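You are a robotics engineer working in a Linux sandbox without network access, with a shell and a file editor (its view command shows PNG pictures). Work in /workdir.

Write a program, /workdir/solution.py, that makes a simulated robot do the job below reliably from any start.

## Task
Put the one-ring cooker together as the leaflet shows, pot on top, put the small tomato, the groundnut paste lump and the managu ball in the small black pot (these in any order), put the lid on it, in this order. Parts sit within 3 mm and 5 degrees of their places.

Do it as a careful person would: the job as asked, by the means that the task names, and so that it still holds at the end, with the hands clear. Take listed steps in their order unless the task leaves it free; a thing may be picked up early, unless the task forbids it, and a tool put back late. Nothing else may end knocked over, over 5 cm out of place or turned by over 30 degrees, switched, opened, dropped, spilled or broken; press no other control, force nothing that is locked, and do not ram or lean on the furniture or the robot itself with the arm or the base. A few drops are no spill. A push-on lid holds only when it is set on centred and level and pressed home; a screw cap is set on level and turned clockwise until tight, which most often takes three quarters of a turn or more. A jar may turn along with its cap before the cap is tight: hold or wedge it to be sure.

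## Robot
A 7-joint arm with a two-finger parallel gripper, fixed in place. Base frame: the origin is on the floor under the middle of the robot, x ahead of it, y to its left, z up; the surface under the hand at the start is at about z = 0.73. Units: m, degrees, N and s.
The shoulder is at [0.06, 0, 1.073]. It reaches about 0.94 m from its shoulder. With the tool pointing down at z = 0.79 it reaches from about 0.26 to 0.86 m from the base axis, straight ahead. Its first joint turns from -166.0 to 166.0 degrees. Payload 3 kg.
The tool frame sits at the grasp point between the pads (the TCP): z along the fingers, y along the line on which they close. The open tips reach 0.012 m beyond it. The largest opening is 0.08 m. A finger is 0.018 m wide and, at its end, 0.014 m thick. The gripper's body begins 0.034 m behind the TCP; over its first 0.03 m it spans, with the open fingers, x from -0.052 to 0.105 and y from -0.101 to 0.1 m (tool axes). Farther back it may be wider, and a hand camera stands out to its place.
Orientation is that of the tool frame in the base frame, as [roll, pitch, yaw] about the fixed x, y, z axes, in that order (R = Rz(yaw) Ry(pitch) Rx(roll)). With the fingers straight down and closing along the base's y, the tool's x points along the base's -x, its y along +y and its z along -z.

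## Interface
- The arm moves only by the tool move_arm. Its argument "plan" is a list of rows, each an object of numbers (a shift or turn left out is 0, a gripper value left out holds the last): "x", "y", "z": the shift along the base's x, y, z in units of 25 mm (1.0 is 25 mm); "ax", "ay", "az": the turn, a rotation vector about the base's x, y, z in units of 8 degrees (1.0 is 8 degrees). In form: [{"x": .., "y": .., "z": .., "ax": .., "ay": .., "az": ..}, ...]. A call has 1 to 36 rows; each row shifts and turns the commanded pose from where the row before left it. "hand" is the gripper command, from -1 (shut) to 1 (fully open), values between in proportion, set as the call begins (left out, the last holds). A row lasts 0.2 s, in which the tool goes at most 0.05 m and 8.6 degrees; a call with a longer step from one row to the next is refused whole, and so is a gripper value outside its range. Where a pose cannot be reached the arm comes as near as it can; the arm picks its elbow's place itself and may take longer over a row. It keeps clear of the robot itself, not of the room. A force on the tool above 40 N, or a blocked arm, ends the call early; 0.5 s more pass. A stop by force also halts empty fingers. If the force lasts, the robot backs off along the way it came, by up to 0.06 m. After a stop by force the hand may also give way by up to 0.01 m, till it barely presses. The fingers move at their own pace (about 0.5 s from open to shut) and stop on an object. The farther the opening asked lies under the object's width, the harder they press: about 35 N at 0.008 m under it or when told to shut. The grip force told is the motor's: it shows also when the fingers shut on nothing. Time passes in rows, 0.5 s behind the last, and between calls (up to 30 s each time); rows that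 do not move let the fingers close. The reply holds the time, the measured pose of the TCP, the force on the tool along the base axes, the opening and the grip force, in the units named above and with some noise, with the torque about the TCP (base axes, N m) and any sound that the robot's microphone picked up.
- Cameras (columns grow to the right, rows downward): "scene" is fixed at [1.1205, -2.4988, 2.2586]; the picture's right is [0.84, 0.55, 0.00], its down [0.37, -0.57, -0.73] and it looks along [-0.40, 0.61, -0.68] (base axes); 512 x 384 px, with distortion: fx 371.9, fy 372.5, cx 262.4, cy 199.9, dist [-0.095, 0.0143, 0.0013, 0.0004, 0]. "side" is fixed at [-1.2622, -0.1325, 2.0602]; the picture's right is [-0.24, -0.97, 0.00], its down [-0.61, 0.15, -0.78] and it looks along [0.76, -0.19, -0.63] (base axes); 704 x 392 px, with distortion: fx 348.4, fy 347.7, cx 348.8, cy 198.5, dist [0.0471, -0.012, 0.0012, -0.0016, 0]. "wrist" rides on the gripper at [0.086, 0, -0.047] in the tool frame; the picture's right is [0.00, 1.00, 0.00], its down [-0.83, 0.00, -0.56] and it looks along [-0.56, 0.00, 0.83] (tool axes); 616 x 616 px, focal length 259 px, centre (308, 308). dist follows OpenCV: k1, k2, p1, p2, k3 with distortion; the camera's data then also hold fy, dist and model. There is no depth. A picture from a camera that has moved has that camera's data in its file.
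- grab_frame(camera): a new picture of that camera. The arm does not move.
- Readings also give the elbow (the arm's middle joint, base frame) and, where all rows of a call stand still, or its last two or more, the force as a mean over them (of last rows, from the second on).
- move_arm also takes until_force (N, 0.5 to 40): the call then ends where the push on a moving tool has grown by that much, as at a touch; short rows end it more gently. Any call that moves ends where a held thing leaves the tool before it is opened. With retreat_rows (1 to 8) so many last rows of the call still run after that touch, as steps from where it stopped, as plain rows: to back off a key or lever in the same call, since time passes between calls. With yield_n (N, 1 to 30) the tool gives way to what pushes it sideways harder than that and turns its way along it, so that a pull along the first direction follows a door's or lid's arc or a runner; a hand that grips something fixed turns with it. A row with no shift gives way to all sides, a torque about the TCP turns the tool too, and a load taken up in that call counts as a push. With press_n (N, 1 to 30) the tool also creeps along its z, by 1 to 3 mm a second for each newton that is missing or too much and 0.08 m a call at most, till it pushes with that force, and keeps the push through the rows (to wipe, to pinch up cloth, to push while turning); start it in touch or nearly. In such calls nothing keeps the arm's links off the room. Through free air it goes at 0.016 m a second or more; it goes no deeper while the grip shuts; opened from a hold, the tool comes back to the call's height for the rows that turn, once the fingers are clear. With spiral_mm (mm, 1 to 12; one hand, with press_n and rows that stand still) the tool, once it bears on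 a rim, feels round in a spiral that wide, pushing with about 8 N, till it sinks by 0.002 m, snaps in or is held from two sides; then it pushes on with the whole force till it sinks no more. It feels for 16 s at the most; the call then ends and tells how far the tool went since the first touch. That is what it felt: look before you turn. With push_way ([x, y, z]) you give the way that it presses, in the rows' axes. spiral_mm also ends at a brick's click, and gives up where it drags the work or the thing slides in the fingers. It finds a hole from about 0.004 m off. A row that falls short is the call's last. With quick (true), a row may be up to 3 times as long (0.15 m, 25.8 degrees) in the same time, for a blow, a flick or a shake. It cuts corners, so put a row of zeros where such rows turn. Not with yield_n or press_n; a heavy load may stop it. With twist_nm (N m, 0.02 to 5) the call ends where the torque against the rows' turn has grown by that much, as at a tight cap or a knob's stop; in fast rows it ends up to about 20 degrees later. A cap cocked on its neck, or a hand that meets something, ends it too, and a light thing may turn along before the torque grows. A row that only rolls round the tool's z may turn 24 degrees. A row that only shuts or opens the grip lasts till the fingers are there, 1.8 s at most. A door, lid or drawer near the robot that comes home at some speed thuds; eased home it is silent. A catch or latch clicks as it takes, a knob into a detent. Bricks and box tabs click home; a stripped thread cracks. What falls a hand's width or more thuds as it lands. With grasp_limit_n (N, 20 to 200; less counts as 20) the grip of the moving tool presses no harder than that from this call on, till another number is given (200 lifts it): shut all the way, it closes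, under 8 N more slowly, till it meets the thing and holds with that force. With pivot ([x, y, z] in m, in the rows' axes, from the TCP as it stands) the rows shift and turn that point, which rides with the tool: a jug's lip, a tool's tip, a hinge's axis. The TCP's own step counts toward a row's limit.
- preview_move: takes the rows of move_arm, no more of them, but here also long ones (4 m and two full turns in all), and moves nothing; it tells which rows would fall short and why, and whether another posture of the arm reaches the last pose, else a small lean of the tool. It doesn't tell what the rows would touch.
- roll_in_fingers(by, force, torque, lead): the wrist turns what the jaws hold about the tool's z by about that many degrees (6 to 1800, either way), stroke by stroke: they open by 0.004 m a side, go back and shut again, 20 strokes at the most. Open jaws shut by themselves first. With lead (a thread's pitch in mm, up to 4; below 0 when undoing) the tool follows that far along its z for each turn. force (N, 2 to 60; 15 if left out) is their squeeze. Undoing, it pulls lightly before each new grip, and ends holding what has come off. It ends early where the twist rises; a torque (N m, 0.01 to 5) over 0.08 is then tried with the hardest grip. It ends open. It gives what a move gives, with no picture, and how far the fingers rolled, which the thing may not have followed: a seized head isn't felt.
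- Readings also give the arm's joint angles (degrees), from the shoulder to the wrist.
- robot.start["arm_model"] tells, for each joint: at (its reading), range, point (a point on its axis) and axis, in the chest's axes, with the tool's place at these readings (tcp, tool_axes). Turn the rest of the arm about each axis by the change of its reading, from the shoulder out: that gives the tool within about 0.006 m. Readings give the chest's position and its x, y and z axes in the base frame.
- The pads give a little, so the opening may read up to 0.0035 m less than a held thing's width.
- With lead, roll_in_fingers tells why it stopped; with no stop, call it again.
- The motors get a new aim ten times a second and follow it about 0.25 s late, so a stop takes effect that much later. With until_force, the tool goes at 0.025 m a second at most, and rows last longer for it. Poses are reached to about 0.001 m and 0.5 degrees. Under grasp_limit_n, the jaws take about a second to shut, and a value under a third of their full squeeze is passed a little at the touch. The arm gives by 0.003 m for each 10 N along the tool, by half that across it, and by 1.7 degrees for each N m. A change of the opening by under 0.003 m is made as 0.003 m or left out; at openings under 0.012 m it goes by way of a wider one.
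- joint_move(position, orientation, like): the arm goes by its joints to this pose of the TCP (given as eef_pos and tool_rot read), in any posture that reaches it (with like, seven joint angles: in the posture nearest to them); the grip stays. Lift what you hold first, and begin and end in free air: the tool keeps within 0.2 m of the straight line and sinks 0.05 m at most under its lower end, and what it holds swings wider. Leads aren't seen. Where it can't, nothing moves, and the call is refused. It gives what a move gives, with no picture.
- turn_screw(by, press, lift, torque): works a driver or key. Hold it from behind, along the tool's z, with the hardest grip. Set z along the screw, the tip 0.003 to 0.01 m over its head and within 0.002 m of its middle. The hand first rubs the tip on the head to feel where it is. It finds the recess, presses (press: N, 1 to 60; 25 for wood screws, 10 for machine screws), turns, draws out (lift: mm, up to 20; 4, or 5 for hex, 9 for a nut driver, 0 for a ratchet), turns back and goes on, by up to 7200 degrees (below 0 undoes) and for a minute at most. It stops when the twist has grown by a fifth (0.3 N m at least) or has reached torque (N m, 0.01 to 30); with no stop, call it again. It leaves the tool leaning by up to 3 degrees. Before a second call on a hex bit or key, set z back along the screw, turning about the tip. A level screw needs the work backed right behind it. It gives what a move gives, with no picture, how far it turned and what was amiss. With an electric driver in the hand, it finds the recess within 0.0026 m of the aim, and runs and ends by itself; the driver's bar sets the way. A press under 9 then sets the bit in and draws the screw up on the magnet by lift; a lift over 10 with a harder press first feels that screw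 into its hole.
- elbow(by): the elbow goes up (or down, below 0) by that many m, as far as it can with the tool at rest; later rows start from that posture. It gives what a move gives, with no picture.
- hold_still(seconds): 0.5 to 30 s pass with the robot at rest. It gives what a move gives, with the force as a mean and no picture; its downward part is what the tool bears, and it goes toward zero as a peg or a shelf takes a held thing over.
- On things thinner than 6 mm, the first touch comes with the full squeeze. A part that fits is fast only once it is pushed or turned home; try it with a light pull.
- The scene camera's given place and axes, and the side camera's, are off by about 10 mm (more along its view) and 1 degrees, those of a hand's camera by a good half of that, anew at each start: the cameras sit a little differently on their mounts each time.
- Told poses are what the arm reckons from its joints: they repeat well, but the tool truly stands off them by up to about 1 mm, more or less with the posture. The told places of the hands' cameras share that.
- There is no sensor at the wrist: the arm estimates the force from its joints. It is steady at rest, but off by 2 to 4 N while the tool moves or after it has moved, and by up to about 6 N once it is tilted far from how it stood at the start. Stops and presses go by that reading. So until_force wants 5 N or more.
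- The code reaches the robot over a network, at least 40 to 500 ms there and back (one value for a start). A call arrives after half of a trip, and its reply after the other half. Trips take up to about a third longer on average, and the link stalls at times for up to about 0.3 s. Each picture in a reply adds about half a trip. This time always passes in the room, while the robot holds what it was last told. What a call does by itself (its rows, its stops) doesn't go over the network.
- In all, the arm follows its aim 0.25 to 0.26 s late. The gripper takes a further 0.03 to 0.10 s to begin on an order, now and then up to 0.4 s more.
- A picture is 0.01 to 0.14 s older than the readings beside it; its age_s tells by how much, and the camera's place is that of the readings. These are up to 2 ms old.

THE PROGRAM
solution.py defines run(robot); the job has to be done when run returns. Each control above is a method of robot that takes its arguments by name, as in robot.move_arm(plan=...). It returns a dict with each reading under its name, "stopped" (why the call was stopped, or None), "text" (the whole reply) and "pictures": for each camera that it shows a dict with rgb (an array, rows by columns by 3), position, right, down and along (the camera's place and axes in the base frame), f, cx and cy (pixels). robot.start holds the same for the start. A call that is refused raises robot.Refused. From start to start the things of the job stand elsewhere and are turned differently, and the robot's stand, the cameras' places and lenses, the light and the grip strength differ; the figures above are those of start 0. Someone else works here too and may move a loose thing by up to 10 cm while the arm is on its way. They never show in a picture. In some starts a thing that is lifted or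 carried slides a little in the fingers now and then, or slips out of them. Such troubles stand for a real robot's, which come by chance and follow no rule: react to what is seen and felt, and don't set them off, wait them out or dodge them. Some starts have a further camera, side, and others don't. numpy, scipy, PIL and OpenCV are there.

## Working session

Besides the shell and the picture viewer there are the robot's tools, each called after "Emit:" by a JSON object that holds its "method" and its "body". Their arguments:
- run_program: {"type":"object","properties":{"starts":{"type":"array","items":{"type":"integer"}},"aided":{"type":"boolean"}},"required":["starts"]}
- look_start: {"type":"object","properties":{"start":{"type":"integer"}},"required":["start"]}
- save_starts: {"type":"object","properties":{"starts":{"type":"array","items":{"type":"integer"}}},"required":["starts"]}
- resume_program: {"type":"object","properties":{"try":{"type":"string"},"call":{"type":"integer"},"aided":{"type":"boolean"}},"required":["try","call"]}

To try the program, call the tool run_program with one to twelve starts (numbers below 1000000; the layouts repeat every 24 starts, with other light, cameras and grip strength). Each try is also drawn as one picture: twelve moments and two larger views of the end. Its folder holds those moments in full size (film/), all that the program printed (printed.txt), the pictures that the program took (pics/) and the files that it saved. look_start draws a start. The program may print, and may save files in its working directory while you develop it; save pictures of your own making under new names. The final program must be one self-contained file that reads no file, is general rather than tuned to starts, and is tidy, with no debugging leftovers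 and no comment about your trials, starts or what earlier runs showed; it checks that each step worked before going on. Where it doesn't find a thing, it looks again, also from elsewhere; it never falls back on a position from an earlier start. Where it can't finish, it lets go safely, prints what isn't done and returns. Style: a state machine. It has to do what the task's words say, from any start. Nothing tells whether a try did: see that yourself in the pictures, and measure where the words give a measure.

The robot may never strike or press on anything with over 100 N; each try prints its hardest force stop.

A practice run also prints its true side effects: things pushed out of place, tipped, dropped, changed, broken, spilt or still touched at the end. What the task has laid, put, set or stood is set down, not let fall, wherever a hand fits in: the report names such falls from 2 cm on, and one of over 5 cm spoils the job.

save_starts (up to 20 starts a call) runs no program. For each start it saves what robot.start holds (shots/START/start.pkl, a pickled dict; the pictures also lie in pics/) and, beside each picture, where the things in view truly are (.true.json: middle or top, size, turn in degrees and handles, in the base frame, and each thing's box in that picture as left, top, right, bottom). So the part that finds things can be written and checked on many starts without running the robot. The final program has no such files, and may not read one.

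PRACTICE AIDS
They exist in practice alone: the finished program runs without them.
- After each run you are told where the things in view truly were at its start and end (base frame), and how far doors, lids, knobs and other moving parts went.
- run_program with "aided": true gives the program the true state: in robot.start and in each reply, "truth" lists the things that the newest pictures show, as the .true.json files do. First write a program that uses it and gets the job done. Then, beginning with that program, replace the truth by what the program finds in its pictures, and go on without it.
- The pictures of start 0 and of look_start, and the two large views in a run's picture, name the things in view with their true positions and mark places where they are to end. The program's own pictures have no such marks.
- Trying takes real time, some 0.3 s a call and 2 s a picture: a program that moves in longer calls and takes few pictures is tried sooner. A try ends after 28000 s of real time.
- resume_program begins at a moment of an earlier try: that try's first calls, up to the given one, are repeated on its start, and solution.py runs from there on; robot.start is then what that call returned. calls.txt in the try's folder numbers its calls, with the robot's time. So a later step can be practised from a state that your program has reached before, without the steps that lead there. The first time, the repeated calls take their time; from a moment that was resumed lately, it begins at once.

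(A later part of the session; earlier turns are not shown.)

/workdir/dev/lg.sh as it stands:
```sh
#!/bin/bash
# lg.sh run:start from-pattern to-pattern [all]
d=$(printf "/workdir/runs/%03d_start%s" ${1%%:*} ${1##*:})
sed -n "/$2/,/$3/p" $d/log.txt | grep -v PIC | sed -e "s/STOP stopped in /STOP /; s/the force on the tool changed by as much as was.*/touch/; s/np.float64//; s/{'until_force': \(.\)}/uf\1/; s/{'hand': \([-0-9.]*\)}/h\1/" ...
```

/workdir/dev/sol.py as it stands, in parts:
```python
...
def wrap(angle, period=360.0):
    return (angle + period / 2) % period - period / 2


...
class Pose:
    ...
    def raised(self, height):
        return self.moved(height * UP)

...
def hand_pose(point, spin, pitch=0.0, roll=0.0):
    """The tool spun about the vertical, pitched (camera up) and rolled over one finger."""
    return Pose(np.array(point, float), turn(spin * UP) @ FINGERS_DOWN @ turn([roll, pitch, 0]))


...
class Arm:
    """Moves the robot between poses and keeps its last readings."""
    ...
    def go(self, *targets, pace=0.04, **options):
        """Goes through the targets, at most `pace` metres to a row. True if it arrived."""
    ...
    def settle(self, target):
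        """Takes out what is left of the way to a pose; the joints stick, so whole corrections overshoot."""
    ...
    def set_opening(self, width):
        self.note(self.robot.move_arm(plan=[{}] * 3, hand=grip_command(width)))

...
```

```bash
cd /workdir; sed -n '150,175p' runs/017_start75/calls.txt | cut -c1-200; cd dev; ./lg.sh 24:109 "choose groundnut" "verify groundnut" all | head -120
```

```text
150 312.3 s move_arm
151 314.8 s move_arm
152 316.5 s move_arm
153 319.5 s move_arm
154 319.7 s grab_frame
155 325.4 s move_arm
156 325.5 s grab_frame
157 327.9 s move_arm
158 328.1 s grab_frame
159 331.7 s move_arm
160 333.1 s move_arm
161 334.4 s move_arm
162 335.9 s move_arm
163 337.2 s move_arm
164 338.7 s move_arm
165 340.0 s move_arm
166 341.4 s move_arm
167 342.7 s move_arm
168 344.5 s move_arm
169 345.8 s move_arm
170 346.9 s move_arm
171 348.4 s move_arm
172 349.6 s move_arm
173 350.9 s move_arm
174 352.2 s move_arm
175 353.5 s move_arm
== choose groundnut paste -> APPROACH cpu0.0
   plan ([25.008, 0.53, 0.762, -0.0, -0.0, -0.0], 0.0, None) cpu0.4
  #189 406.5s n22 h0.525 [0.5398, 0.2242, 0.9474] s-25 p-0.4 r-0.1 w0.0604 g0.0 F[0.8, -0.8, -2.3]    
  #190 408.3s n6  [0.5406, 0.2245, 0.8618] s-25 p0.2 r-0.1 w0.0604 g0.1 F[-0.7, -1.5, 0.5]    
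   track groundnut paste True [0.5384, 0.2236, 0.738] y-0.0 t0.0 1.00/66 c0.60 err[-1.6, -0.4, -0.3] dy-0.0 tt0
  #192 410.6s n7 h0.525 [0.5388, 0.2238, 0.8018] s-25 p-0.1 r0.1 w0.0604 g0.1 F[-1.1, -0.6, -0.2]    
   track groundnut paste True [0.5373, 0.2232, 0.738] y-0.0 t0.0 0.92/61 c0.58 err[-2.7, -0.8, -0.3] dy-0.0 tt0
== approach groundnut paste -> GRASP cpu0.9
  #194 413.1s n8 uf8 [0.5378, 0.224, 0.7817] s-25 p-0.1 r0.1 w0.0604 g0.2 F[-0.2, -0.5, 1.1]    
  #195 414.5s n3 h0.2 [0.5378, 0.224, 0.7817] s-25 p-0.1 r0.1 w0.0476 g0.1 F[-0.3, -0.5, 1.0]    
  #196 417.5s n12 {'until_force': 10} [0.5375, 0.2234, 0.7619] s-25 p0.2 r-0.0 w0.0476 g0.3 F[1.6, 0.0, -0.5]    
  #197 418.9s n3 h0.325 [0.5375, 0.2234, 0.7619] s-25 p0.2 r-0.0 w0.0524 g0.2 F[1.5, 0.0, -0.5]    
  #198 420.5s n5  [0.5378, 0.2242, 0.7815] s-25 p0.2 r-0.0 w0.0524 g0.0 F[0.7, -1.9, -2.7]    
  #199 421.9s n3 h0.176 [0.5378, 0.2242, 0.7814] s-25 p0.2 r-0.0 w0.0476 g0.2 F[0.6, -1.9, -2.7]    
  #200 424.9s n12 {'until_force': 10} [0.5374, 0.2241, 0.7621] s-25 p-0.3 r0.1 w0.0476 g0.1 F[0.5, -0.8, 1.2]    
  #201 426.3s n3 h0.301 [0.5374, 0.2241, 0.7622] s-25 p-0.3 r0.1 w0.0524 g0.1 F[0.6, -0.9, 1.2]    
  #202 427.9s n5  [0.5379, 0.2242, 0.7811] s-25 p0.2 r0.0 w0.0524 g0.0 F[-0.3, -0.6, -2.0]    
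  #203 429.3s n3 h0.153 [0.5379, 0.2242, 0.781] s-25 p0.2 r0.0 w0.0464 g0.1 F[-0.3, -0.5, -2.1]    
  #204 432.8s n12 {'until_force': 10} [0.538, 0.2241, 0.7621] s-25 p-0.0 r-0.4 w0.046 g0.7 F[0.9, 0.2, -0.7]    
  #205 434.2s n3 h0.278 [0.538, 0.2241, 0.7621] s-25 p-0.0 r-0.4 w0.051 g0.1 F[0.9, 0.2, -0.3]    
  #206 435.8s n5  [0.5376, 0.2237, 0.7819] s-25 p0.2 r0.1 w0.051 g0.0 F[1.4, -1.0, -3.2]    
  #207 437.2s n3 h0.129 [0.5375, 0.2235, 0.7817] s-25 p-0.1 r0.2 w0.045 g0.1 F[1.0, -0.4, -2.9]    
  #208 439.8s n12 {'until_force': 10} [0.5382, 0.2233, 0.7685] s-25 p-0.1 r0.2 w0.0456 g2.1 F[1.1, -0.5, -1.2] STOP row 10: touch
  #209 441.0s n3 h0.525 [0.5373, 0.2237, 0.7683] s-25 p-0.1 r0.2 w0.0604 g0.0 F[1.0, -0.7, -1.4]    
== grasp groundnut paste -> RECOVER cpu0.1
  #210 442.8s n6  [0.5374, 0.2234, 0.8085] s-25 p-0.1 r0.2 w0.0604 g0.0 F[0.3, -0.7, -4.0]    
== recover groundnut paste -> APPROACH cpu0.0
   plan ([25.065, 0.527, 0.762, -30.0, -0.0, -0.0], 0.0, None) cpu0.4
  #211 445.6s n9 h0.525 [0.538, 0.2242, 0.8618] s-55 p-0.1 r-0.1 w0.0604 g0.0 F[0.6, 0.4, -1.9]    
   track groundnut paste True [0.5388, 0.2229, 0.738] y-0.0 t0.0 1.00/66 c0.70 err[-0.2, -0.1, -0.3] dy1.0 tt0
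  #213 448.0s n7 h0.525 [0.539, 0.2231, 0.802] s-55 p-0.1 r-0.0 w0.0604 g0.1 F[-0.1, 0.5, -0.5]    
   track groundnut paste True [0.5372, 0.2236, 0.738] y-0.0 t0.0 0.92/61 c0.53 err[-1.8, 0.6, -0.3] dy1.0 tt0
== approach groundnut paste -> GRASP cpu1.0
  #215 450.6s n8 uf8 [0.5379, 0.2246, 0.781] s-55 p-0.1 r-0.0 w0.0604 g0.1 F[-1.7, 0.0, -1.4]    
  #216 451.8s n3  [0.5376, 0.2242, 0.7815] s-55 p-0.1 r-0.0 w0.0604 g0.0 F[-1.9, -0.2, -2.2]    
  #217 453.2s n3 h0.2 [0.5377, 0.2242, 0.7815] s-55 p0.4 r0.1 w0.0484 g0.0 F[-2.2, -0.7, -3.5]    
  #218 456.8s n12 {'until_force': 10} [0.5373, 0.224, 0.7619] s-55 p-0.1 r0.0 w0.0478 g0.2 F[-1.9, 0.3, 0.2]    
  #219 458.2s n3 h0.325 [0.5373, 0.224, 0.7619] s-55 p-0.1 r0.0 w0.0528 g0.0 F[-2.0, 0.2, 0.3]    
  #220 459.8s n5  [0.5376, 0.2242, 0.7813] s-55 p0.0 r-0.0 w0.0528 g0.1 F[-0.6, -0.1, -3.7]    
  #221 461.2s n3 h0.176 [0.5376, 0.2242, 0.7813] s-55 p0.0 r-0.0 w0.0468 g0.0 F[-0.6, 0.0, -3.6]    
  #222 464.2s n12 {'until_force': 10} [0.5378, 0.2236, 0.762] s-55 p-0.0 r0.1 w0.0472 g1.2 F[-0.6, -0.2, 0.2]    
== grasp groundnut paste -> CARRY cpu0.0
  #223 466.2s n7  [0.5376, 0.2243, 0.7815] s-55 p0.0 r-0.0 w0.0468 g0.2 F[-2.1, -1.1, -2.5]    
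  #224 471.8s n23  [0.7784, 0.2021, 0.9567] s24 p-0.2 r-0.3 w0.0468 g0.1 F[-0.4, 1.0, -2.5]    
  #225 473.4s n5  [0.7776, 0.2029, 0.9318] s25 p0.2 r0.0 w0.0468 g0.1 F[0.6, -0.4, -0.9]    
== carry groundnut paste -> SET_DOWN cpu0.5
   held False [0.7772, 0.2021, 0.9083] y70.3 t0.3 slid [0. 0. 0.] 0.00/44 c0.00 err[238.2, -20.8, 170.0] dy0.3 tt0
== set_down groundnut paste -> RECOVER cpu0.3
  #227 475.7s n6  [0.7778, 0.2027, 0.972] s25 p0.2 r0.0 w0.0468 g0.0 F[1.0, 0.2, -2.1]    
   held False [0.7773, 0.2017, 0.9481] y70.3 t0.3 slid [0. 0. 0.] 0.08/49 c0.03 err[238.4, -21.2, 209.8] dy0.3 tt0
  #229 477.4s n3 h1.0 [0.7778, 0.2027, 0.9719] s25 p0.2 r0.0 w0.0798 g0.1 F[1.0, 0.3, -2.1]    
== recover groundnut paste -> SEARCH cpu0.3
  #230 479.6s n7  [0.7085, 0.1304, 0.9859] s34 p0.0 r0.1 w0.0798 g0.0 F[-1.2, 2.9, -3.7]    
  #232 483.4s n14  [0.6903, 0.2515, 0.9856] s-51 p-0.1 r0.1 w0.0798 g0.0 F[0.3, -1.5, -1.8]    
  #234 489.6s n26  [0.7967, 0.1699, 1.0029] s108 p14.8 r-0.2 w0.0798 g0.1 F[-1.4, -0.3, -3.3]    
   locate groundnut paste True [0.5395, 0.2219, 0.738] y-0.0 t0.0 0.99/162 c0.71 err[0.5, -1.1, -0.3] dy5.0 tt0
== search groundnut paste -> APPROACH cpu1.1
   plan ([24.836, 0.528, 0.762, -0.0, 0.0, -0.0], 0.0, None) cpu0.4
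  #236 496.1s n23 h0.525 [0.5396, 0.2227, 0.9479] s-25 p-0.1 r0.1 w0.0608 g0.0 F[2.8, 0.3, -2.1]    
  #237 497.9s n6  [0.5402, 0.2221, 0.862] s-25 p-0.1 r0.1 w0.0608 g0.1 F[-0.8, -0.3, -1.3]    
   track groundnut paste True [0.5377, 0.2216, 0.738] y-0.0 t0.0 1.00/66 c0.64 err[-1.3, -1.4, -0.3] dy5.0 tt0
  #239 500.2s n7 h0.525 [0.5373, 0.2221, 0.8011] s-25 p-0.0 r-0.2 w0.0608 g0.1 F[-0.1, -0.3, -0.8]    
   track groundnut paste True [0.5364, 0.2215, 0.738] y-0.0 t0.0 0.90/61 c0.55 err[-2.6, -1.5, -0.3] dy5.0 tt0
== approach groundnut paste -> GRASP cpu1.0
  #241 502.7s n8 uf8 [0.5373, 0.222, 0.7827] s-25 p-0.0 r-0.2 w0.0608 g0.1 F[-0.2, -0.2, -1.7]    
  #242 503.9s n3  [0.5375, 0.2219, 0.7815] s-25 p0.1 r0.1 w0.0608 g0.1 F[-2.2, 0.2, -1.4]    
  #243 505.1s n3  [0.5363, 0.2223, 0.7817] s-25 p0.1 r0.1 w0.0608 g0.0 F[-2.1, 0.0, -1.9]    
  #244 506.5s n3 h0.2 [0.5363, 0.2223, 0.7817] s-25 p0.1 r0.1 w0.0478 g0.0 F[-2.0, 0.1, -1.9]    
  #245 509.5s n12 {'until_force': 10} [0.5365, 0.2223, 0.7612] s-25 p0.1 r0.1 w0.0478 g0.1 F[-0.9, 0.0, -2.0]    
  #246 510.9s n3 h0.325 [0.5365, 0.2222, 0.7613] s-25 p0.0 r-0.4 w0.0528 g0.1 F[-0.9, -0.5, -2.5]    
  #247 512.7s n6  [0.5368, 0.2218, 0.7824] s-25 p0.1 r0.1 w0.0528 g0.0 F[-1.0, -0.2, -2.5]    
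  #248 514.1s n3 h0.176 [0.5368, 0.2218, 0.7824] s-25 p0.1 r0.1 w0.0468 g0.0 F[-1.0, -0.2, -2.5]    
  #249 517.3s n13 {'until_force': 10} [0.5368, 0.2219, 0.7616] s-25 p0.1 r0.1 w0.047 g1.1 F[-1.3, 0.3, -0.8]    
== grasp groundnut paste -> CARRY cpu0.0
  #250 519.3s n7  [0.5364, 0.2223, 0.781] s-25 p0.0 r0.1 w0.0468 g0.0 F[-3.4, -1.9, -4.0]    
  #251 524.8s n23  [0.7779, 0.202, 0.9572] s24 p0.0 r-0.1 w0.0468 g0.0 F[0.8, 1.3, -1.9]    
  #252 526.4s n5  [0.7779, 0.2027, 0.9316] s24 p-0.0 r-0.1 w0.0468 g0.0 F[-0.5, 0.8, -0.7]    
== carry groundnut paste -> SET_DOWN cpu0.4
   held False [0.7776, 0.2024, 0.908] y40.1 t0.0 slid [0. 0. 0.] 0.07/44 c0.00 err[224.6, -20.6, 169.7] dy5.1 tt0
== set_down groundnut paste -> RECOVER cpu0.3
  #254 528.6s n6  [0.7786, 0.2029, 0.9714] s24 p0.0 r-0.1 w0.0468 g0.0 F[-0.1, 0.1, -2.8]    
   held False [0.7786, 0.2018, 0.9476] y40.1 t0.0 slid [0. 0. 0.] 0.08/49 c0.04 err[225.6, -21.2, 209.3] dy5.1 tt0
  #256 530.4s n3 h1.0 [0.7781, 0.2026, 0.9712] s24 p-0.2 r0.2 w0.0798 g0.0 F[-0.3, -0.8, -2.1]    
== recover groundnut paste -> SEARCH cpu0.3
  #257 532.6s n7  [0.7093, 0.1314, 0.986] s34 p0.1 r0.2 w0.0798 g0.2 F[-0.4, -0.2, -0.9]    
  #259 536.5s n15  [0.6917, 0.251, 0.986] s-51 p-0.2 r-0.2 w0.0798 g0.0 F[-0.2, -0.7, -3.2]    
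  #261 543.0s n27  [0.7983, 0.1703, 1.0049] s108 p15.0 r-0.0 w0.0798 g0.0 F[-0.2, -1.7, -2.0]    
   locate groundnut paste True [0.5533, 0.2221, 0.738] y-0.0 t0.0 1.00/155 c0.66 err[0.3, -0.9, -0.3] dy-5.0 tt0
== search groundnut paste -> APPROACH cpu1.1
   plan ([24.235, 0.541, 0.762, -0.0, 0.0, -0.0], 0.0, None) cpu0.4
  #263 549.1s n23 h0.525 [0.5539, 0.2218, 0.9478] s-24 p0.1 r0.0 w0.0608 g0.0 F[1.1, 1.3, -1.3]    
  #264 550.9s n6  [0.5543, 0.2226, 0.8619] s-24 p-0.2 r-0.2 w0.0608 g0.1 F[1.4, -0.7, -1.0]    
   track groundnut paste True [0.5517, 0.2217, 0.738] y-0.0 t0.0 1.00/66 c0.69 err[-1.3, -1.3, -0.3] dy-5.0 tt0
  #266 553.2s n7 h0.525 [0.5522, 0.2225, 0.8019] s-24 p-0.0 r0.3 w0.0608 g0.0 F[1.2, -1.8, 0.3]    
   track groundnut paste True [0.5505, 0.2214, 0.738] y-0.0 t0.0 0.92/61 c0.46 err[-2.5, -1.6, -0.3] dy-5.0 tt0
== approach groundnut paste -> GRASP cpu0.9
  #268 555.8s n8 uf8 [0.5506, 0.2224, 0.7818] s-24 p-0.1 r-0.2 w0.0608 g0.1 F[-1.6, -0.9, -0.6]    
  #269 557.2s n3 h0.2 [0.5506, 0.2224, 0.7819] s-24 p-0.1 r-0.2 w0.0478 g0.0 F[-1.6, -0.8, -0.6]    
  #270 560.4s n13 {'until_force': 10} [0.55, 0.222, 0.7617] s-24 p-0.1 r-0.2 w0.0478 g0.1 F[1.5, 1.0, -0.6]    
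  #271 561.6s n3 h0.325 [0.55, 0.222, 0.7618] s-24 p-0.1 r-0.2 w0.0528 g0.1 F[1.5, 1.1, -0.5]    
  #272 563.1s n5  [0.5518, 0.2222, 0.782] s-24 p0.4 r0.1 w0.0528 g0.0 F[-1.0, 0.8, -4.8]    
  #273 564.5s n3 h0.176 [0.5518, 0.2222, 0.782] s-24 p0.4 r0.1 w0.0468 g0.0 F[-1.0, 0.8, -4.8]    
  #274 567.8s n13 {'until_force': 10} [0.5505, 0.2219, 0.7624] s-24 p-0.1 r0.2 w0.0472 g0.6 F[0.1, 0.2, -0.4]    
  #275 569.1s n3 h0.301 [0.5505, 0.2219, 0.7623] s-24 p-0.1 r0.2 w0.052 g0.0 F[0.1, 0.0, -1.3]    
  #276 570.7s n5  [0.5509, 0.2216, 0.7818] s-24 p-0.2 r-0.3 w0.052 g0.1 F[0.5, 0.6, -3.1]    
  #277 572.1s n3 h0.153 [0.5509, 0.2216, 0.7818] s-24 p-0.2 r-0.3 w0.046 g0.2 F[0.6, 0.6, -3.1]    
  #278 575.3s n13 {'until_force': 10} [0.5511, 0.2225, 0.7632] s-24 p-0.1 r0.2 w0.0466 g1.1 F[0.4, -0.4, 1.2]    
== grasp groundnut paste -> CARRY cpu0.0
  #279 577.3s n7  [0.5502, 0.2222, 0.7813] s-24 p0.0 r0.2 w0.046 g0.0 F[1.4, -1.3, -1.1]    
  #280 582.7s n22  [0.7786, 0.2029, 0.9573] s24 p0.1 r-0.0 w0.046 g0.0 F[0.0, -0.4, -1.5]    
  #281 584.2s n5  [0.7779, 0.202, 0.932] s24 p0.1 r-0.0 w0.046 g0.1 F[-1.0, 0.0, 0.0]    
== carry groundnut paste -> SET_DOWN cpu0.4
   held False [0.7776, 0.2013, 0.9084] y40.1 t0.2 slid [0. 0. 0.] 0.05/43 c0.00 err[225.6, -21.6, 170.1] dy-6.9 tt0
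== set_down groundnut paste -> RECOVER cpu0.2
  #283 586.4s n6  [0.7779, 0.2019, 0.9715] s24 p0.1 r-0.0 w0.046 g0.1 F[-0.1, -1.5, -1.9]    
   held False [0.7774, 0.2013, 0.948] y40.1 t0.2 slid [0. 0. 0.] 0.10/48 c0.05 err[225.4, -21.6, 209.7] dy-6.9 tt0
  #285 588.2s n3 h1.0 [0.7779, 0.202, 0.9716] s24 p0.1 r-0.0 w0.08 g0.0 F[-0.2, -1.4, -1.9]    
== recover groundnut paste -> SEARCH cpu0.2
  #286 590.3s n7  [0.7077, 0.1304, 0.9862] s34 p-0.1 r-0.3 w0.08 g0.1 F[0.3, 0.7, -1.7]    
  #288 594.3s n15  [0.6905, 0.2507, 0.9864] s-51 p-0.1 r0.1 w0.08 g0.0 F[0.4, -1.3, -3.3]    
```

```bash
cd /workdir; cat > solution.py <<'E'
import numpy as np
def run(robot):
    T=[robot.start['time_s']]
    def h(w,**k): return robot.move_arm(plan=[{}],hand=float(w/40-1),**k)
    def z(d,step): n=int(abs(d)/step); return robot.move_arm(plan=[{'z':d/n/25}]*n+[{},{}])
    def s(a):
        dt=a['time_s']-T[0]; T[0]=a['time_s']
        return f"{a['opening']*1000:.1f}/{a['finger_force']}{'!' if a['stopped'] else ''} {dt:.1f}s"
    s(h(60,grasp_limit_n=20))
    for w in (47,46,45,44,43,42,46,45,44):
        s(h(w+6)); o=[f"{w}: "+s(h(w))]
        o.append(s(robot.move_arm(plan=[{}])))
        o.append('up '+s(z(8,2))); o.append(s(robot.hold_still(seconds=2)))
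        z(-8,2)
        print(' | '.join(o))
    h(60)
E
```

```text
(no output)
```

Emit:
{"method": "resume_program", "body": {"try": "017_start75", "call": 159, "aided": true}}

```text
start 75: the program ran to its end; ended at 418 s after 56 calls; force stops 0; side effects: none; picture: runs/025_start75/film.png
truly, at the start (base frame, m): burner crown middle [0.825, 0.255, 0.74], turned 168.0 degrees; little burner cap middle [0.728, 0.209, 0.737], turned -28.0 degrees; square pan support middle [0.539, 0.245, 0.753], turned 12.0 degrees; small black pot middle [0.536, -0.255, 0.769], turned -173.0 degrees; small tomato middle [0.56, -0.091, 0.757], turned -73.0 degrees; groundnut paste lump middle [0.4, -0.082, 0.755], turned 177.0 degrees; managu ball middle [0.481, -0.086, 0.758], turned 177.0 degrees; steel pot lid middle [0.771, -0.287, 0.75], turned -91.0 degrees; upper burr middle [0.565, 0.415, 0.74], turned -90.0 degrees; crank grip middle [0.655, 0.39, 0.758], turned -90.0 degrees; lower burr middle [0.565, 0.505, 0.737], turned -90.0 degrees; prep board middle [0.48, -0.087, 0.734], turned 177.0 degrees; spacer collar middle [0.655, 0.455, 0.745], turned -90.0 degrees
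truly, at the end (base frame, m): square pan support middle [0.75, -0.02, 0.811], turned 0.0 degrees; small black pot middle [0.751, -0.019, 0.873], turned -90.0 degrees; groundnut paste lump middle [0.4, -0.081, 0.755], turned 174.0 degrees; steel pot lid middle [0.771, -0.287, 0.75], turned -91.0 degrees; prep board middle [0.48, -0.087, 0.734], turned 177.0 degrees; one-ring cooker middle [0.748, -0.02, 0.769], turned -90.0 degrees
47: 46.8/0.3 0.9s | 46.8/0.1 0.9s | up 46.8/0.1 1.9s | 46.8/0.1 2.6s
46: 45.9/0.0 1.0s | 45.9/1.0 0.9s | up 45.7/0.1 1.9s | 45.7/0.1 2.6s
45: 44.8/0.1 1.7s | 44.8/0.7 0.8s | up 44.8/0.9 1.9s | 44.8/1.0 2.7s
44: 44.3/1.2 1.1s | 44.3/0.9! 0.9s | up 44.3/0.5 1.9s | 44.3/0.6 2.6s
43: 41.8/2.0! 1.1s | 41.8/1.8 0.9s | up 41.8/2.3 1.8s | 41.8/2.2 2.7s
42: 42.5/1.8 1.1s | 42.3/1.5 0.8s | up 42.3/1.8 1.9s | 42.3/2.4 2.7s
46: 46.4/0.2 0.9s | 46.4/0.1 0.9s | up 46.3/0.0 1.8s | 46.3/0.1 2.7s
45: 40.1/11.9 0.9s | 44.8/0.6 0.8s | up 44.8/0.8 1.9s | 44.8/1.2 2.7s
44: 44.3/1.0 0.9s | 44.1/0.8! 0.8s | up 44.1/0.7 1.8s | 44.1/0.3 2.7s
```

```bash
cd /workdir; cat > dev/probe_head.py <<'E'
exec(open('/workdir/dev/sol.py').read())
E
cat dev/sol.py > solution.py; cat >> solution.py <<'E'

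def run(robot):
    robot.start.setdefault('pictures',{})
    if 'wrist' not in robot.start['pictures']:
        robot.start['pictures']=robot.grab_frame(camera='wrist')['pictures']
    arm=Arm(robot); F=[0]
    note=arm.note
    def n2(r): note(r); F[0]=r['force'][2]
    arm.note=n2
    def truth():
        t=[t for t in robot.grab_frame(camera='wrist')['truth'] if 'paste' in t['name']][0]
        return np.array(t['centre']),t['yaw']
    c,yaw=truth(); print(c,yaw)
    for off in (0,90):
        spin=wrap(yaw+off,180)
        for w in (46,45,44,43,42):
            arm.set_opening(0.06)
            arm.go(arm.tool.raised(0.025),pace=0.01)
            c,y=truth()
            hand=hand_pose(np.r_[c[:2],0.762],spin)
            arm.go(hand.raised(0.024),hand.raised(0.02),pace=0.01); arm.settle(hand.raised(0.02))
            arm.set_opening(w/1000); o=[f'{off} y{y} {w}: {arm.opening*1000:.1f}']
            for dz in (0.011,0.008,0.006,0.004,0.002,0):
                arm.go(hand.raised(dz),pace=0.002); o.append(f'{(arm.tool.p[2]-0.762)*1000:.0f}:{arm.squeeze}/F{F[0]}')
                if F[0]>12: break
            arm.go(hand.raised(0.008),pace=0.002); o.append(f'up {arm.opening*1000:.1f}/{arm.squeeze}')
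            arm.note(robot.hold_still(seconds=2)); o.append(f'{arm.squeeze} z{truth()[0][2]}')
            arm.go(hand,pace=0.002,until_force=7)
            print(' '.join(o))
    arm.set_opening(0.06)
E
grep -n '^19[0-5] ' runs/024_start109/calls.txt
```

```text
190:190 408.3 s move_arm
191:191 408.3 s grab_frame
192:192 410.6 s move_arm
193:193 410.7 s grab_frame
194:194 413.1 s move_arm
195:195 414.5 s move_arm
```

Emit:
{"method": "resume_program", "body": {"try": "024_start109", "call": 194, "aided": true}}

```text
start 109: the program ran to its end; ended at 644 s after 159 calls; force stops 0; side effects: none; picture: runs/026_start109/film.png
truly, at the start (base frame, m): burner crown middle [0.839, 0.365, 0.74], turned -79.0 degrees; little burner cap middle [0.801, 0.459, 0.737], turned -50.0 degrees; square pan support middle [0.583, 0.425, 0.753], turned -112.0 degrees; small black pot middle [0.505, -0.059, 0.769], turned -13.0 degrees; small tomato middle [0.427, 0.111, 0.757], turned 155.0 degrees; groundnut paste lump middle [0.539, 0.224, 0.755], turned 45.0 degrees; managu ball middle [0.483, 0.167, 0.758], turned 45.0 degrees; steel pot lid middle [0.769, -0.092, 0.75], turned 114.0 degrees; prep board middle [0.483, 0.168, 0.734], turned 45.0 degrees; one-ring cooker middle [0.748, 0.18, 0.769], turned -90.0 degrees
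truly, at the end (base frame, m): burner crown middle [0.75, 0.18, 0.802], turned -14.0 degrees; little burner cap middle [0.751, 0.181, 0.813], turned -95.0 degrees; square pan support middle [0.751, 0.18, 0.811], turned -90.0 degrees; small black pot middle [0.751, 0.18, 0.873], turned -91.0 degrees; small tomato middle [0.755, 0.151, 0.857], turned -103.0 degrees; pot top [0.751, 0.18, 0.838], turned -91.0 degrees; groundnut paste lump middle [0.54, 0.226, 0.755], turned 48.0 degrees; managu ball middle [0.723, 0.191, 0.858], turned 4.0 degrees; steel pot lid middle [0.769, -0.092, 0.75], turned 114.0 degrees; prep board middle [0.484, 0.169, 0.734], turned 45.0 degrees; one-ring cooker middle [0.748, 0.18, 0.769], turned -90.0 degrees; crank grip middle [0.655, 0.59, 0.758], turned -90.0 degrees; upper burr middle [0.565, 0.615, 0.74], turned -90.0 degrees; spindle cap middle [0.73, 0.582, 0.74], turned -90.0 degrees; spacer collar middle [0.655, 0.655, 0.745], turned -90.0 degrees; leaflet middle [0.994, 0.209, 0.863], turned -91.0 degrees
[0.54  0.224 0.755] 45.0
0 y45.0 46: 45.6 11:0.1/F-1.2 8:0.0/F-0.7 6:0.9/F-2.2 4:0.6/F-1.5 2:0.3/F-1.2 0:0.8/F-1.6 up 45.6/1.1 0.4 z0.759
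0 y45.0 45: 44.8 11:0.0/F-1.5 8:0.1/F-0.4 6:0.7/F0.2 4:1.3/F2.1 2:0.3/F0.0 0:1.4/F1.0 up 44.8/0.5 1.1 z0.762
0 y43.0 44: 43.8 11:0.0/F-0.2 8:0.6/F0.7 7:2.0/F1.9 4:2.5/F4.1 1:1.1/F0.2 0:1.1/F-0.3 up 44.2/0.6 0.8 z0.763
0 y43.0 43: 43.2 11:0.1/F-2.1 8:0.3/F-0.9 6:14.7/F-2.4 4:1.3/F-1.7 3:1.1/F-0.2 0:1.7/F1.2 up 43.0/1.5 1.2 z0.762
0 y42.0 42: 42.0 11:0.2/F-2.0 8:1.2/F-1.4 7:2.2/F0.7 6:3.4/F5.0 -0:2.0/F0.4 -1:1.5/F-1.5 up 42.4/1.5 2.0 z0.764
90 y43.0 46: 46.4 11:0.1/F-1.6 8:0.3/F-3.3 7:1.3/F-0.8 5:2.4/F2.1 0:1.3/F-0.2 -0:1.5/F-2.5 up 46.2/1.2 1.2 z0.763
90 y47.0 45: 45.2 11:0.0/F-1.3 8:1.2/F-0.2 7:1.0/F2.1 5:2.4/F3.4 1:2.2/F1.8 -1:2.0/F0.2 up 45.2/1.7 1.9 z0.764
90 y48.0 44: 44.2 12:0.0/F-0.9 8:2.1/F2.4 7:2.5/F6.0 5:2.9/F8.8 -2:0.6/F0.6 -0:1.8/F-2.1 up 44.4/1.6 1.5 z0.765
90 y51.0 43: 43.4 12:0.5/F-1.1 8:16.7/F6.6 7:2.2/F3.2 5:3.2/F5.3 -1:2.1/F0.0 -0:2.8/F-3.3 up 43.0/2.1 1.7 z0.764
90 y50.0 42: 42.0 11:1.0/F1.1 9:1.5/F3.7 7:4.5/F5.2 5:7.3/F8.7 3:7.3/F10.8 -3:4.2/F3.6 up 42.0/3.0 3.1 z0.756
```

```bash
cd /workdir/dev; ./lg.sh 24:98 "choose groundnut" "finish" all | grep -v '^  #' | cut -c1-150 | head -120
```

```text
== choose groundnut paste -> APPROACH cpu0.0
   plan ([-4.209, 0.511, 0.762, 0.0, -8.0, 0.0], 0.0, None) cpu0.4
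   track groundnut paste True [0.5695, -0.0373, 0.738] y0.0 t0.0 1.00/66 c0.81 err[-0.5, 0.7, -0.3] dy-5.0 tt0
   track groundnut paste True [0.5684, -0.0372, 0.738] y0.0 t0.0 1.00/60 c0.76 err[-1.6, 0.8, -0.3] dy-5.0 tt0
== approach groundnut paste -> GRASP cpu0.9
== grasp groundnut paste -> RECOVER cpu0.0
== recover groundnut paste -> APPROACH cpu0.0
   plan ([-4.249, 0.509, 0.762, 20.0, -15.0, 0.0], 0.0, None) cpu0.4
   track groundnut paste True [0.5706, -0.0383, 0.738] y0.0 t0.0 1.00/66 c0.84 err[-2.4, -0.3, -0.3] dy-4.0 tt0
   track groundnut paste True [0.5694, -0.0391, 0.738] y0.0 t0.0 1.00/58 c0.78 err[-3.6, -1.1, -0.3] dy-4.0 tt0
== approach groundnut paste -> GRASP cpu1.0
== grasp groundnut paste -> CARRY cpu0.1
== carry groundnut paste -> SET_DOWN cpu0.4
   held False [0.7786, -0.0098, 0.9079] y-0.2 t15.0 slid [0. 0. 0.] 0.00/43 c0.00 err[209.7, 29.7, 169.1] dy-4.2 tt0
== set_down groundnut paste -> RECOVER cpu0.3
   held False [0.7786, -0.0099, 0.9483] y-0.2 t15.0 slid [0. 0. 0.] 0.23/43 c0.39 err[209.6, 29.6, 209.5] dy-4.2 tt0
== recover groundnut paste -> SEARCH cpu0.3
   locate groundnut paste True [0.573, -0.0377, 0.738] y0.0 t0.0 1.00/130 c0.51 err[-0.0, 0.3, -0.3] dy-4.0 tt0
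== search groundnut paste -> APPROACH cpu1.3
   plan ([-4.209, 0.514, 0.762, 0.0, -8.0, -0.0], 0.0, None) cpu0.4
   track groundnut paste True [0.5717, -0.0371, 0.738] y-0.0 t0.0 1.00/66 c0.87 err[-1.3, 0.9, -0.3] dy-4.0 tt0
   track groundnut paste True [0.5704, -0.0372, 0.738] y-0.0 t0.0 1.00/60 c0.76 err[-2.6, 0.8, -0.3] dy-4.0 tt0
== approach groundnut paste -> GRASP cpu1.0
== grasp groundnut paste -> CARRY cpu0.0
== carry groundnut paste -> SET_DOWN cpu0.4
   held False [0.7809, -0.009, 0.9076] y19.7 t7.9 slid [0. 0. 0.] 0.00/45 c0.00 err[210.1, 29.8, 169.1] dy0.7 tt0
== set_down groundnut paste -> RECOVER cpu0.2
   held False [0.7812, -0.0094, 0.9476] y19.7 t8.3 slid [0. 0. 0.] 0.24/45 c0.33 err[210.5, 29.4, 209.2] dy0.7 tt0
== recover groundnut paste -> SEARCH cpu0.3
   locate groundnut paste True [0.573, -0.0383, 0.738] y-0.0 t0.0 1.00/131 c0.53 err[-0.0, -0.3, -0.3] dy-4.0 tt0
== search groundnut paste -> APPROACH cpu1.1
   plan ([-4.28, 0.514, 0.762, -0.0, -8.0, -0.0], 0.0, None) cpu0.4
   track groundnut paste True [0.5715, -0.0376, 0.738] y-0.0 t0.0 1.00/66 c0.89 err[-1.5, 0.4, -0.3] dy-4.0 tt0
   track groundnut paste True [0.5708, -0.038, 0.738] y-0.0 t0.0 1.00/60 c0.59 err[-2.2, 0.0, -0.3] dy-4.0 tt0
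== approach groundnut paste -> GRASP cpu1.0
== grasp groundnut paste -> CARRY cpu0.0
== carry groundnut paste -> SET_DOWN cpu0.4
   held False [0.781, -0.0096, 0.9074] y20.2 t7.9 slid [0. 0. 0.] 0.00/45 c0.00 err[210.2, 31.2, 169.0] dy-2.8 tt0
== set_down groundnut paste -> RECOVER cpu0.2
   held False [0.7811, -0.0098, 0.9476] y20.2 t7.9 slid [0. 0. 0.] 0.20/45 c0.32 err[210.3, 31.0, 209.2] dy-2.8 tt0
== recover groundnut paste -> SEARCH cpu0.2
   locate groundnut paste True [0.5736, -0.0399, 0.738] y0.0 t0.0 0.99/132 c0.56 err[0.6, 0.1, -0.3] dy7.0 tt0
== search groundnut paste -> APPROACH cpu1.0
   plan ([-4.444, 0.514, 0.762, 0.0, -8.0, -0.0], 0.0, None) cpu0.4
   track groundnut paste True [0.5721, -0.0393, 0.738] y0.0 t0.0 1.00/66 c0.79 err[-0.9, 0.7, -0.3] dy7.0 tt0
   track groundnut paste True [0.571, -0.0392, 0.738] y0.0 t0.0 1.00/60 c0.79 err[-2.0, 0.8, -0.3] dy7.0 tt0
== approach groundnut paste -> GRASP cpu0.9
== grasp groundnut paste -> RECOVER cpu0.0
== recover groundnut paste -> APPROACH cpu0.0
   plan ([-4.447, 0.511, 0.762, 20.0, -15.0, 0.0], 0.0, None) cpu0.4
   track groundnut paste True [0.5733, -0.0392, 0.738] y0.0 t0.0 1.00/66 c0.82 err[-1.7, -0.2, -0.3] dy-6.0 tt0
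   track groundnut paste True [0.5719, -0.04, 0.738] y0.0 t0.0 1.00/58 c0.77 err[-3.1, -1.0, -0.3] dy-6.0 tt0
== approach groundnut paste -> GRASP cpu0.9
== grasp groundnut paste -> CARRY cpu0.0
== carry groundnut paste -> SET_DOWN cpu0.4
   held False [0.7789, -0.0098, 0.9088] y0.1 t15.1 slid [0. 0. 0.] 0.00/41 c0.00 err[206.9, 30.6, 169.9] dy-4.9 tt0
== set_down groundnut paste -> RECOVER cpu0.3
   held True [0.7785, -0.0099, 0.9489] y0.1 t15.1 slid [0. 0. 0.] 0.20/41 c0.42 err[206.6, 30.5, 210.1] dy-4.9 tt0
   track cooker True [0.7501, -0.0198, 0.73] y-0.1 t0.0 0.87/282 c0.45 err[0.1, 0.2, -0.0] dy-0.1 tt0
== recover groundnut paste -> CARRY cpu1.0
== carry groundnut paste -> SET_DOWN cpu0.4
   held False [0.7797, -0.01, 0.9084] y0.2 t14.8 slid [0. 0. 0.] 0.00/41 c0.00 err[207.6, 30.5, 169.5] dy-4.8 tt0
== set_down groundnut paste -> RECOVER cpu0.2
   held True [0.7813, -0.0095, 0.9514] y0.2 t14.8 slid [-2.3 -0.  -2.8] 0.38/42 c0.48 err[209.3, 31.0, 212.5] dy-4.8 tt0
   track cooker True [0.7496, -0.0197, 0.73] y-0.0 t0.0 0.88/296 c0.44 err[-0.4, 0.3, -0.0] dy-0.0 tt0
== recover groundnut paste -> CARRY cpu1.0
== carry groundnut paste -> SET_DOWN cpu0.4
   held False [0.7808, -0.0092, 0.9111] y0.2 t14.9 slid [-2.3 -0.  -2.8] 0.12/42 c0.00 err[208.9, 31.3, 172.2] dy-4.8 tt0
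== set_down groundnut paste -> RECOVER cpu0.2
   held True [0.7809, -0.0096, 0.9511] y0.2 t14.9 slid [-2.4 -0.  -2.8] 0.33/42 c0.45 err[209.0, 30.9, 212.3] dy-4.8 tt0
   track cooker True [0.75, -0.0197, 0.73] y-0.0 t0.0 0.86/281 c0.45 err[0.0, 0.3, -0.0] dy-0.0 tt0
== recover groundnut paste -> CARRY cpu0.8
== carry groundnut paste -> SET_DOWN cpu0.4
   held False [0.7819, -0.0087, 0.9112] y-0.1 t15.2 slid [-2.4 -0.  -2.8] 0.10/42 c0.00 err[210.0, 31.7, 172.4] dy-5.1 tt0
== set_down groundnut paste -> RECOVER cpu0.2
   held True [0.7817, -0.0086, 0.9516] y-0.1 t15.2 slid [-2.5 -0.  -3. ] 0.40/42 c0.43 err[209.9, 31.9, 212.7] dy-5.1 tt0
   track cooker True [0.7499, -0.0198, 0.73] y-0.0 t0.0 0.87/296 c0.44 err[-0.1, 0.2, -0.0] dy-0.0 tt0
== recover groundnut paste -> CARRY cpu1.0
== carry groundnut paste -> SET_DOWN cpu0.4
   held False [0.781, -0.0093, 0.912] y-0.2 t15.2 slid [-2.5 -0.  -3. ] 0.14/42 c0.00 err[209.1, 31.2, 173.1] dy-5.2 tt0
== set_down groundnut paste -> RECOVER cpu0.2
   held True [0.781, -0.0091, 0.9523] y-0.2 t15.2 slid [-2.6 -0.  -3.1] 0.36/42 c0.42 err[209.1, 31.4, 213.4] dy-5.2 tt0
   track cooker True [0.7499, -0.0196, 0.73] y-0.1 t0.0 0.87/281 c0.45 err[-0.1, 0.4, -0.0] dy-0.1 tt0
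== recover groundnut paste -> CARRY cpu0.9
== carry groundnut paste -> SET_DOWN cpu0.4
   held False [0.7813, -0.0094, 0.9118] y-0.1 t14.9 slid [-2.6 -0.  -3.1] 0.19/42 c0.00 err[209.3, 31.1, 173.0] dy-5.1 tt0
== set_down groundnut paste -> RECOVER cpu0.3
   held True [0.781, -0.0083, 0.9515] y-0.0 t15.2 slid [-2.8 -0.  -3.1] 0.43/42 c0.47 err[209.2, 32.1, 212.7] dy-5.0 tt0
   track cooker True [0.7498, -0.0198, 0.73] y-0.0 t0.0 0.87/295 c0.44 err[-0.2, 0.2, -0.0] dy-0.0 tt0
== recover groundnut paste -> CARRY cpu0.9
== carry groundnut paste -> SET_DOWN cpu0.4
   held False [0.7819, -0.0088, 0.9119] y0.1 t15.1 slid [-2.8 -0.  -3.1] 0.14/42 c0.00 err[210.0, 31.7, 173.1] dy-4.9 tt0
== set_down groundnut paste -> RECOVER cpu0.3
   held True [0.7816, -0.0091, 0.9519] y0.1 t15.1 slid [-2.9 -0.  -3.2] 0.43/42 c0.47 err[209.6, 31.4, 213.0] dy-4.9 tt0
   track cooker True [0.7499, -0.0196, 0.73] y-0.1 t0.0 0.86/282 c0.45 err[-0.1, 0.4, -0.0] dy-0.1 tt0
== recover groundnut paste -> CARRY cpu1.0
== carry groundnut paste -> SET_DOWN cpu0.4
   held False [0.7816, -0.0092, 0.9117] y-0.0 t15.3 slid [-2.9 -0.  -3.2] 0.14/42 c0.00 err[209.7, 31.2, 172.8] dy-5.0 tt0
== set_down groundnut paste -> RECOVER cpu0.3
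   held True [0.7814, -0.0094, 0.9519] y-0.0 t15.3 slid [-3.  -0.  -3.2] 0.40/42 c0.47 err[209.6, 31.1, 213.0] dy-5.0 tt0
   track cooker True [0.7496, -0.0197, 0.73] y-0.0 t0.0 0.90/295 c0.44 err[-0.4, 0.3, -0.0] dy-0.0 tt0
== recover groundnut paste -> CARRY cpu1.0
== carry groundnut paste -> SET_DOWN cpu0.4
   held False [0.7813, -0.0087, 0.9111] y-0.2 t15.1 slid [-3.  -0.  -3.2] 0.14/42 c0.00 err[209.4, 31.8, 172.2] dy-5.2 tt0
== set_down groundnut paste -> RECOVER cpu0.2
   held True [0.7818, -0.0092, 0.9513] y-0.2 t15.1 slid [-3.1 -0.  -3.3] 0.38/42 c0.47 err[209.9, 31.3, 212.5] dy-5.2 tt0
   track cooker True [0.75, -0.0199, 0.73] y-0.0 t0.0 0.87/295 c0.44 err[-0.0, 0.1, -0.0] dy-0.0 tt0
== recover groundnut paste -> CARRY cpu1.0
== finish groundnut paste -> END cpu0.1
```

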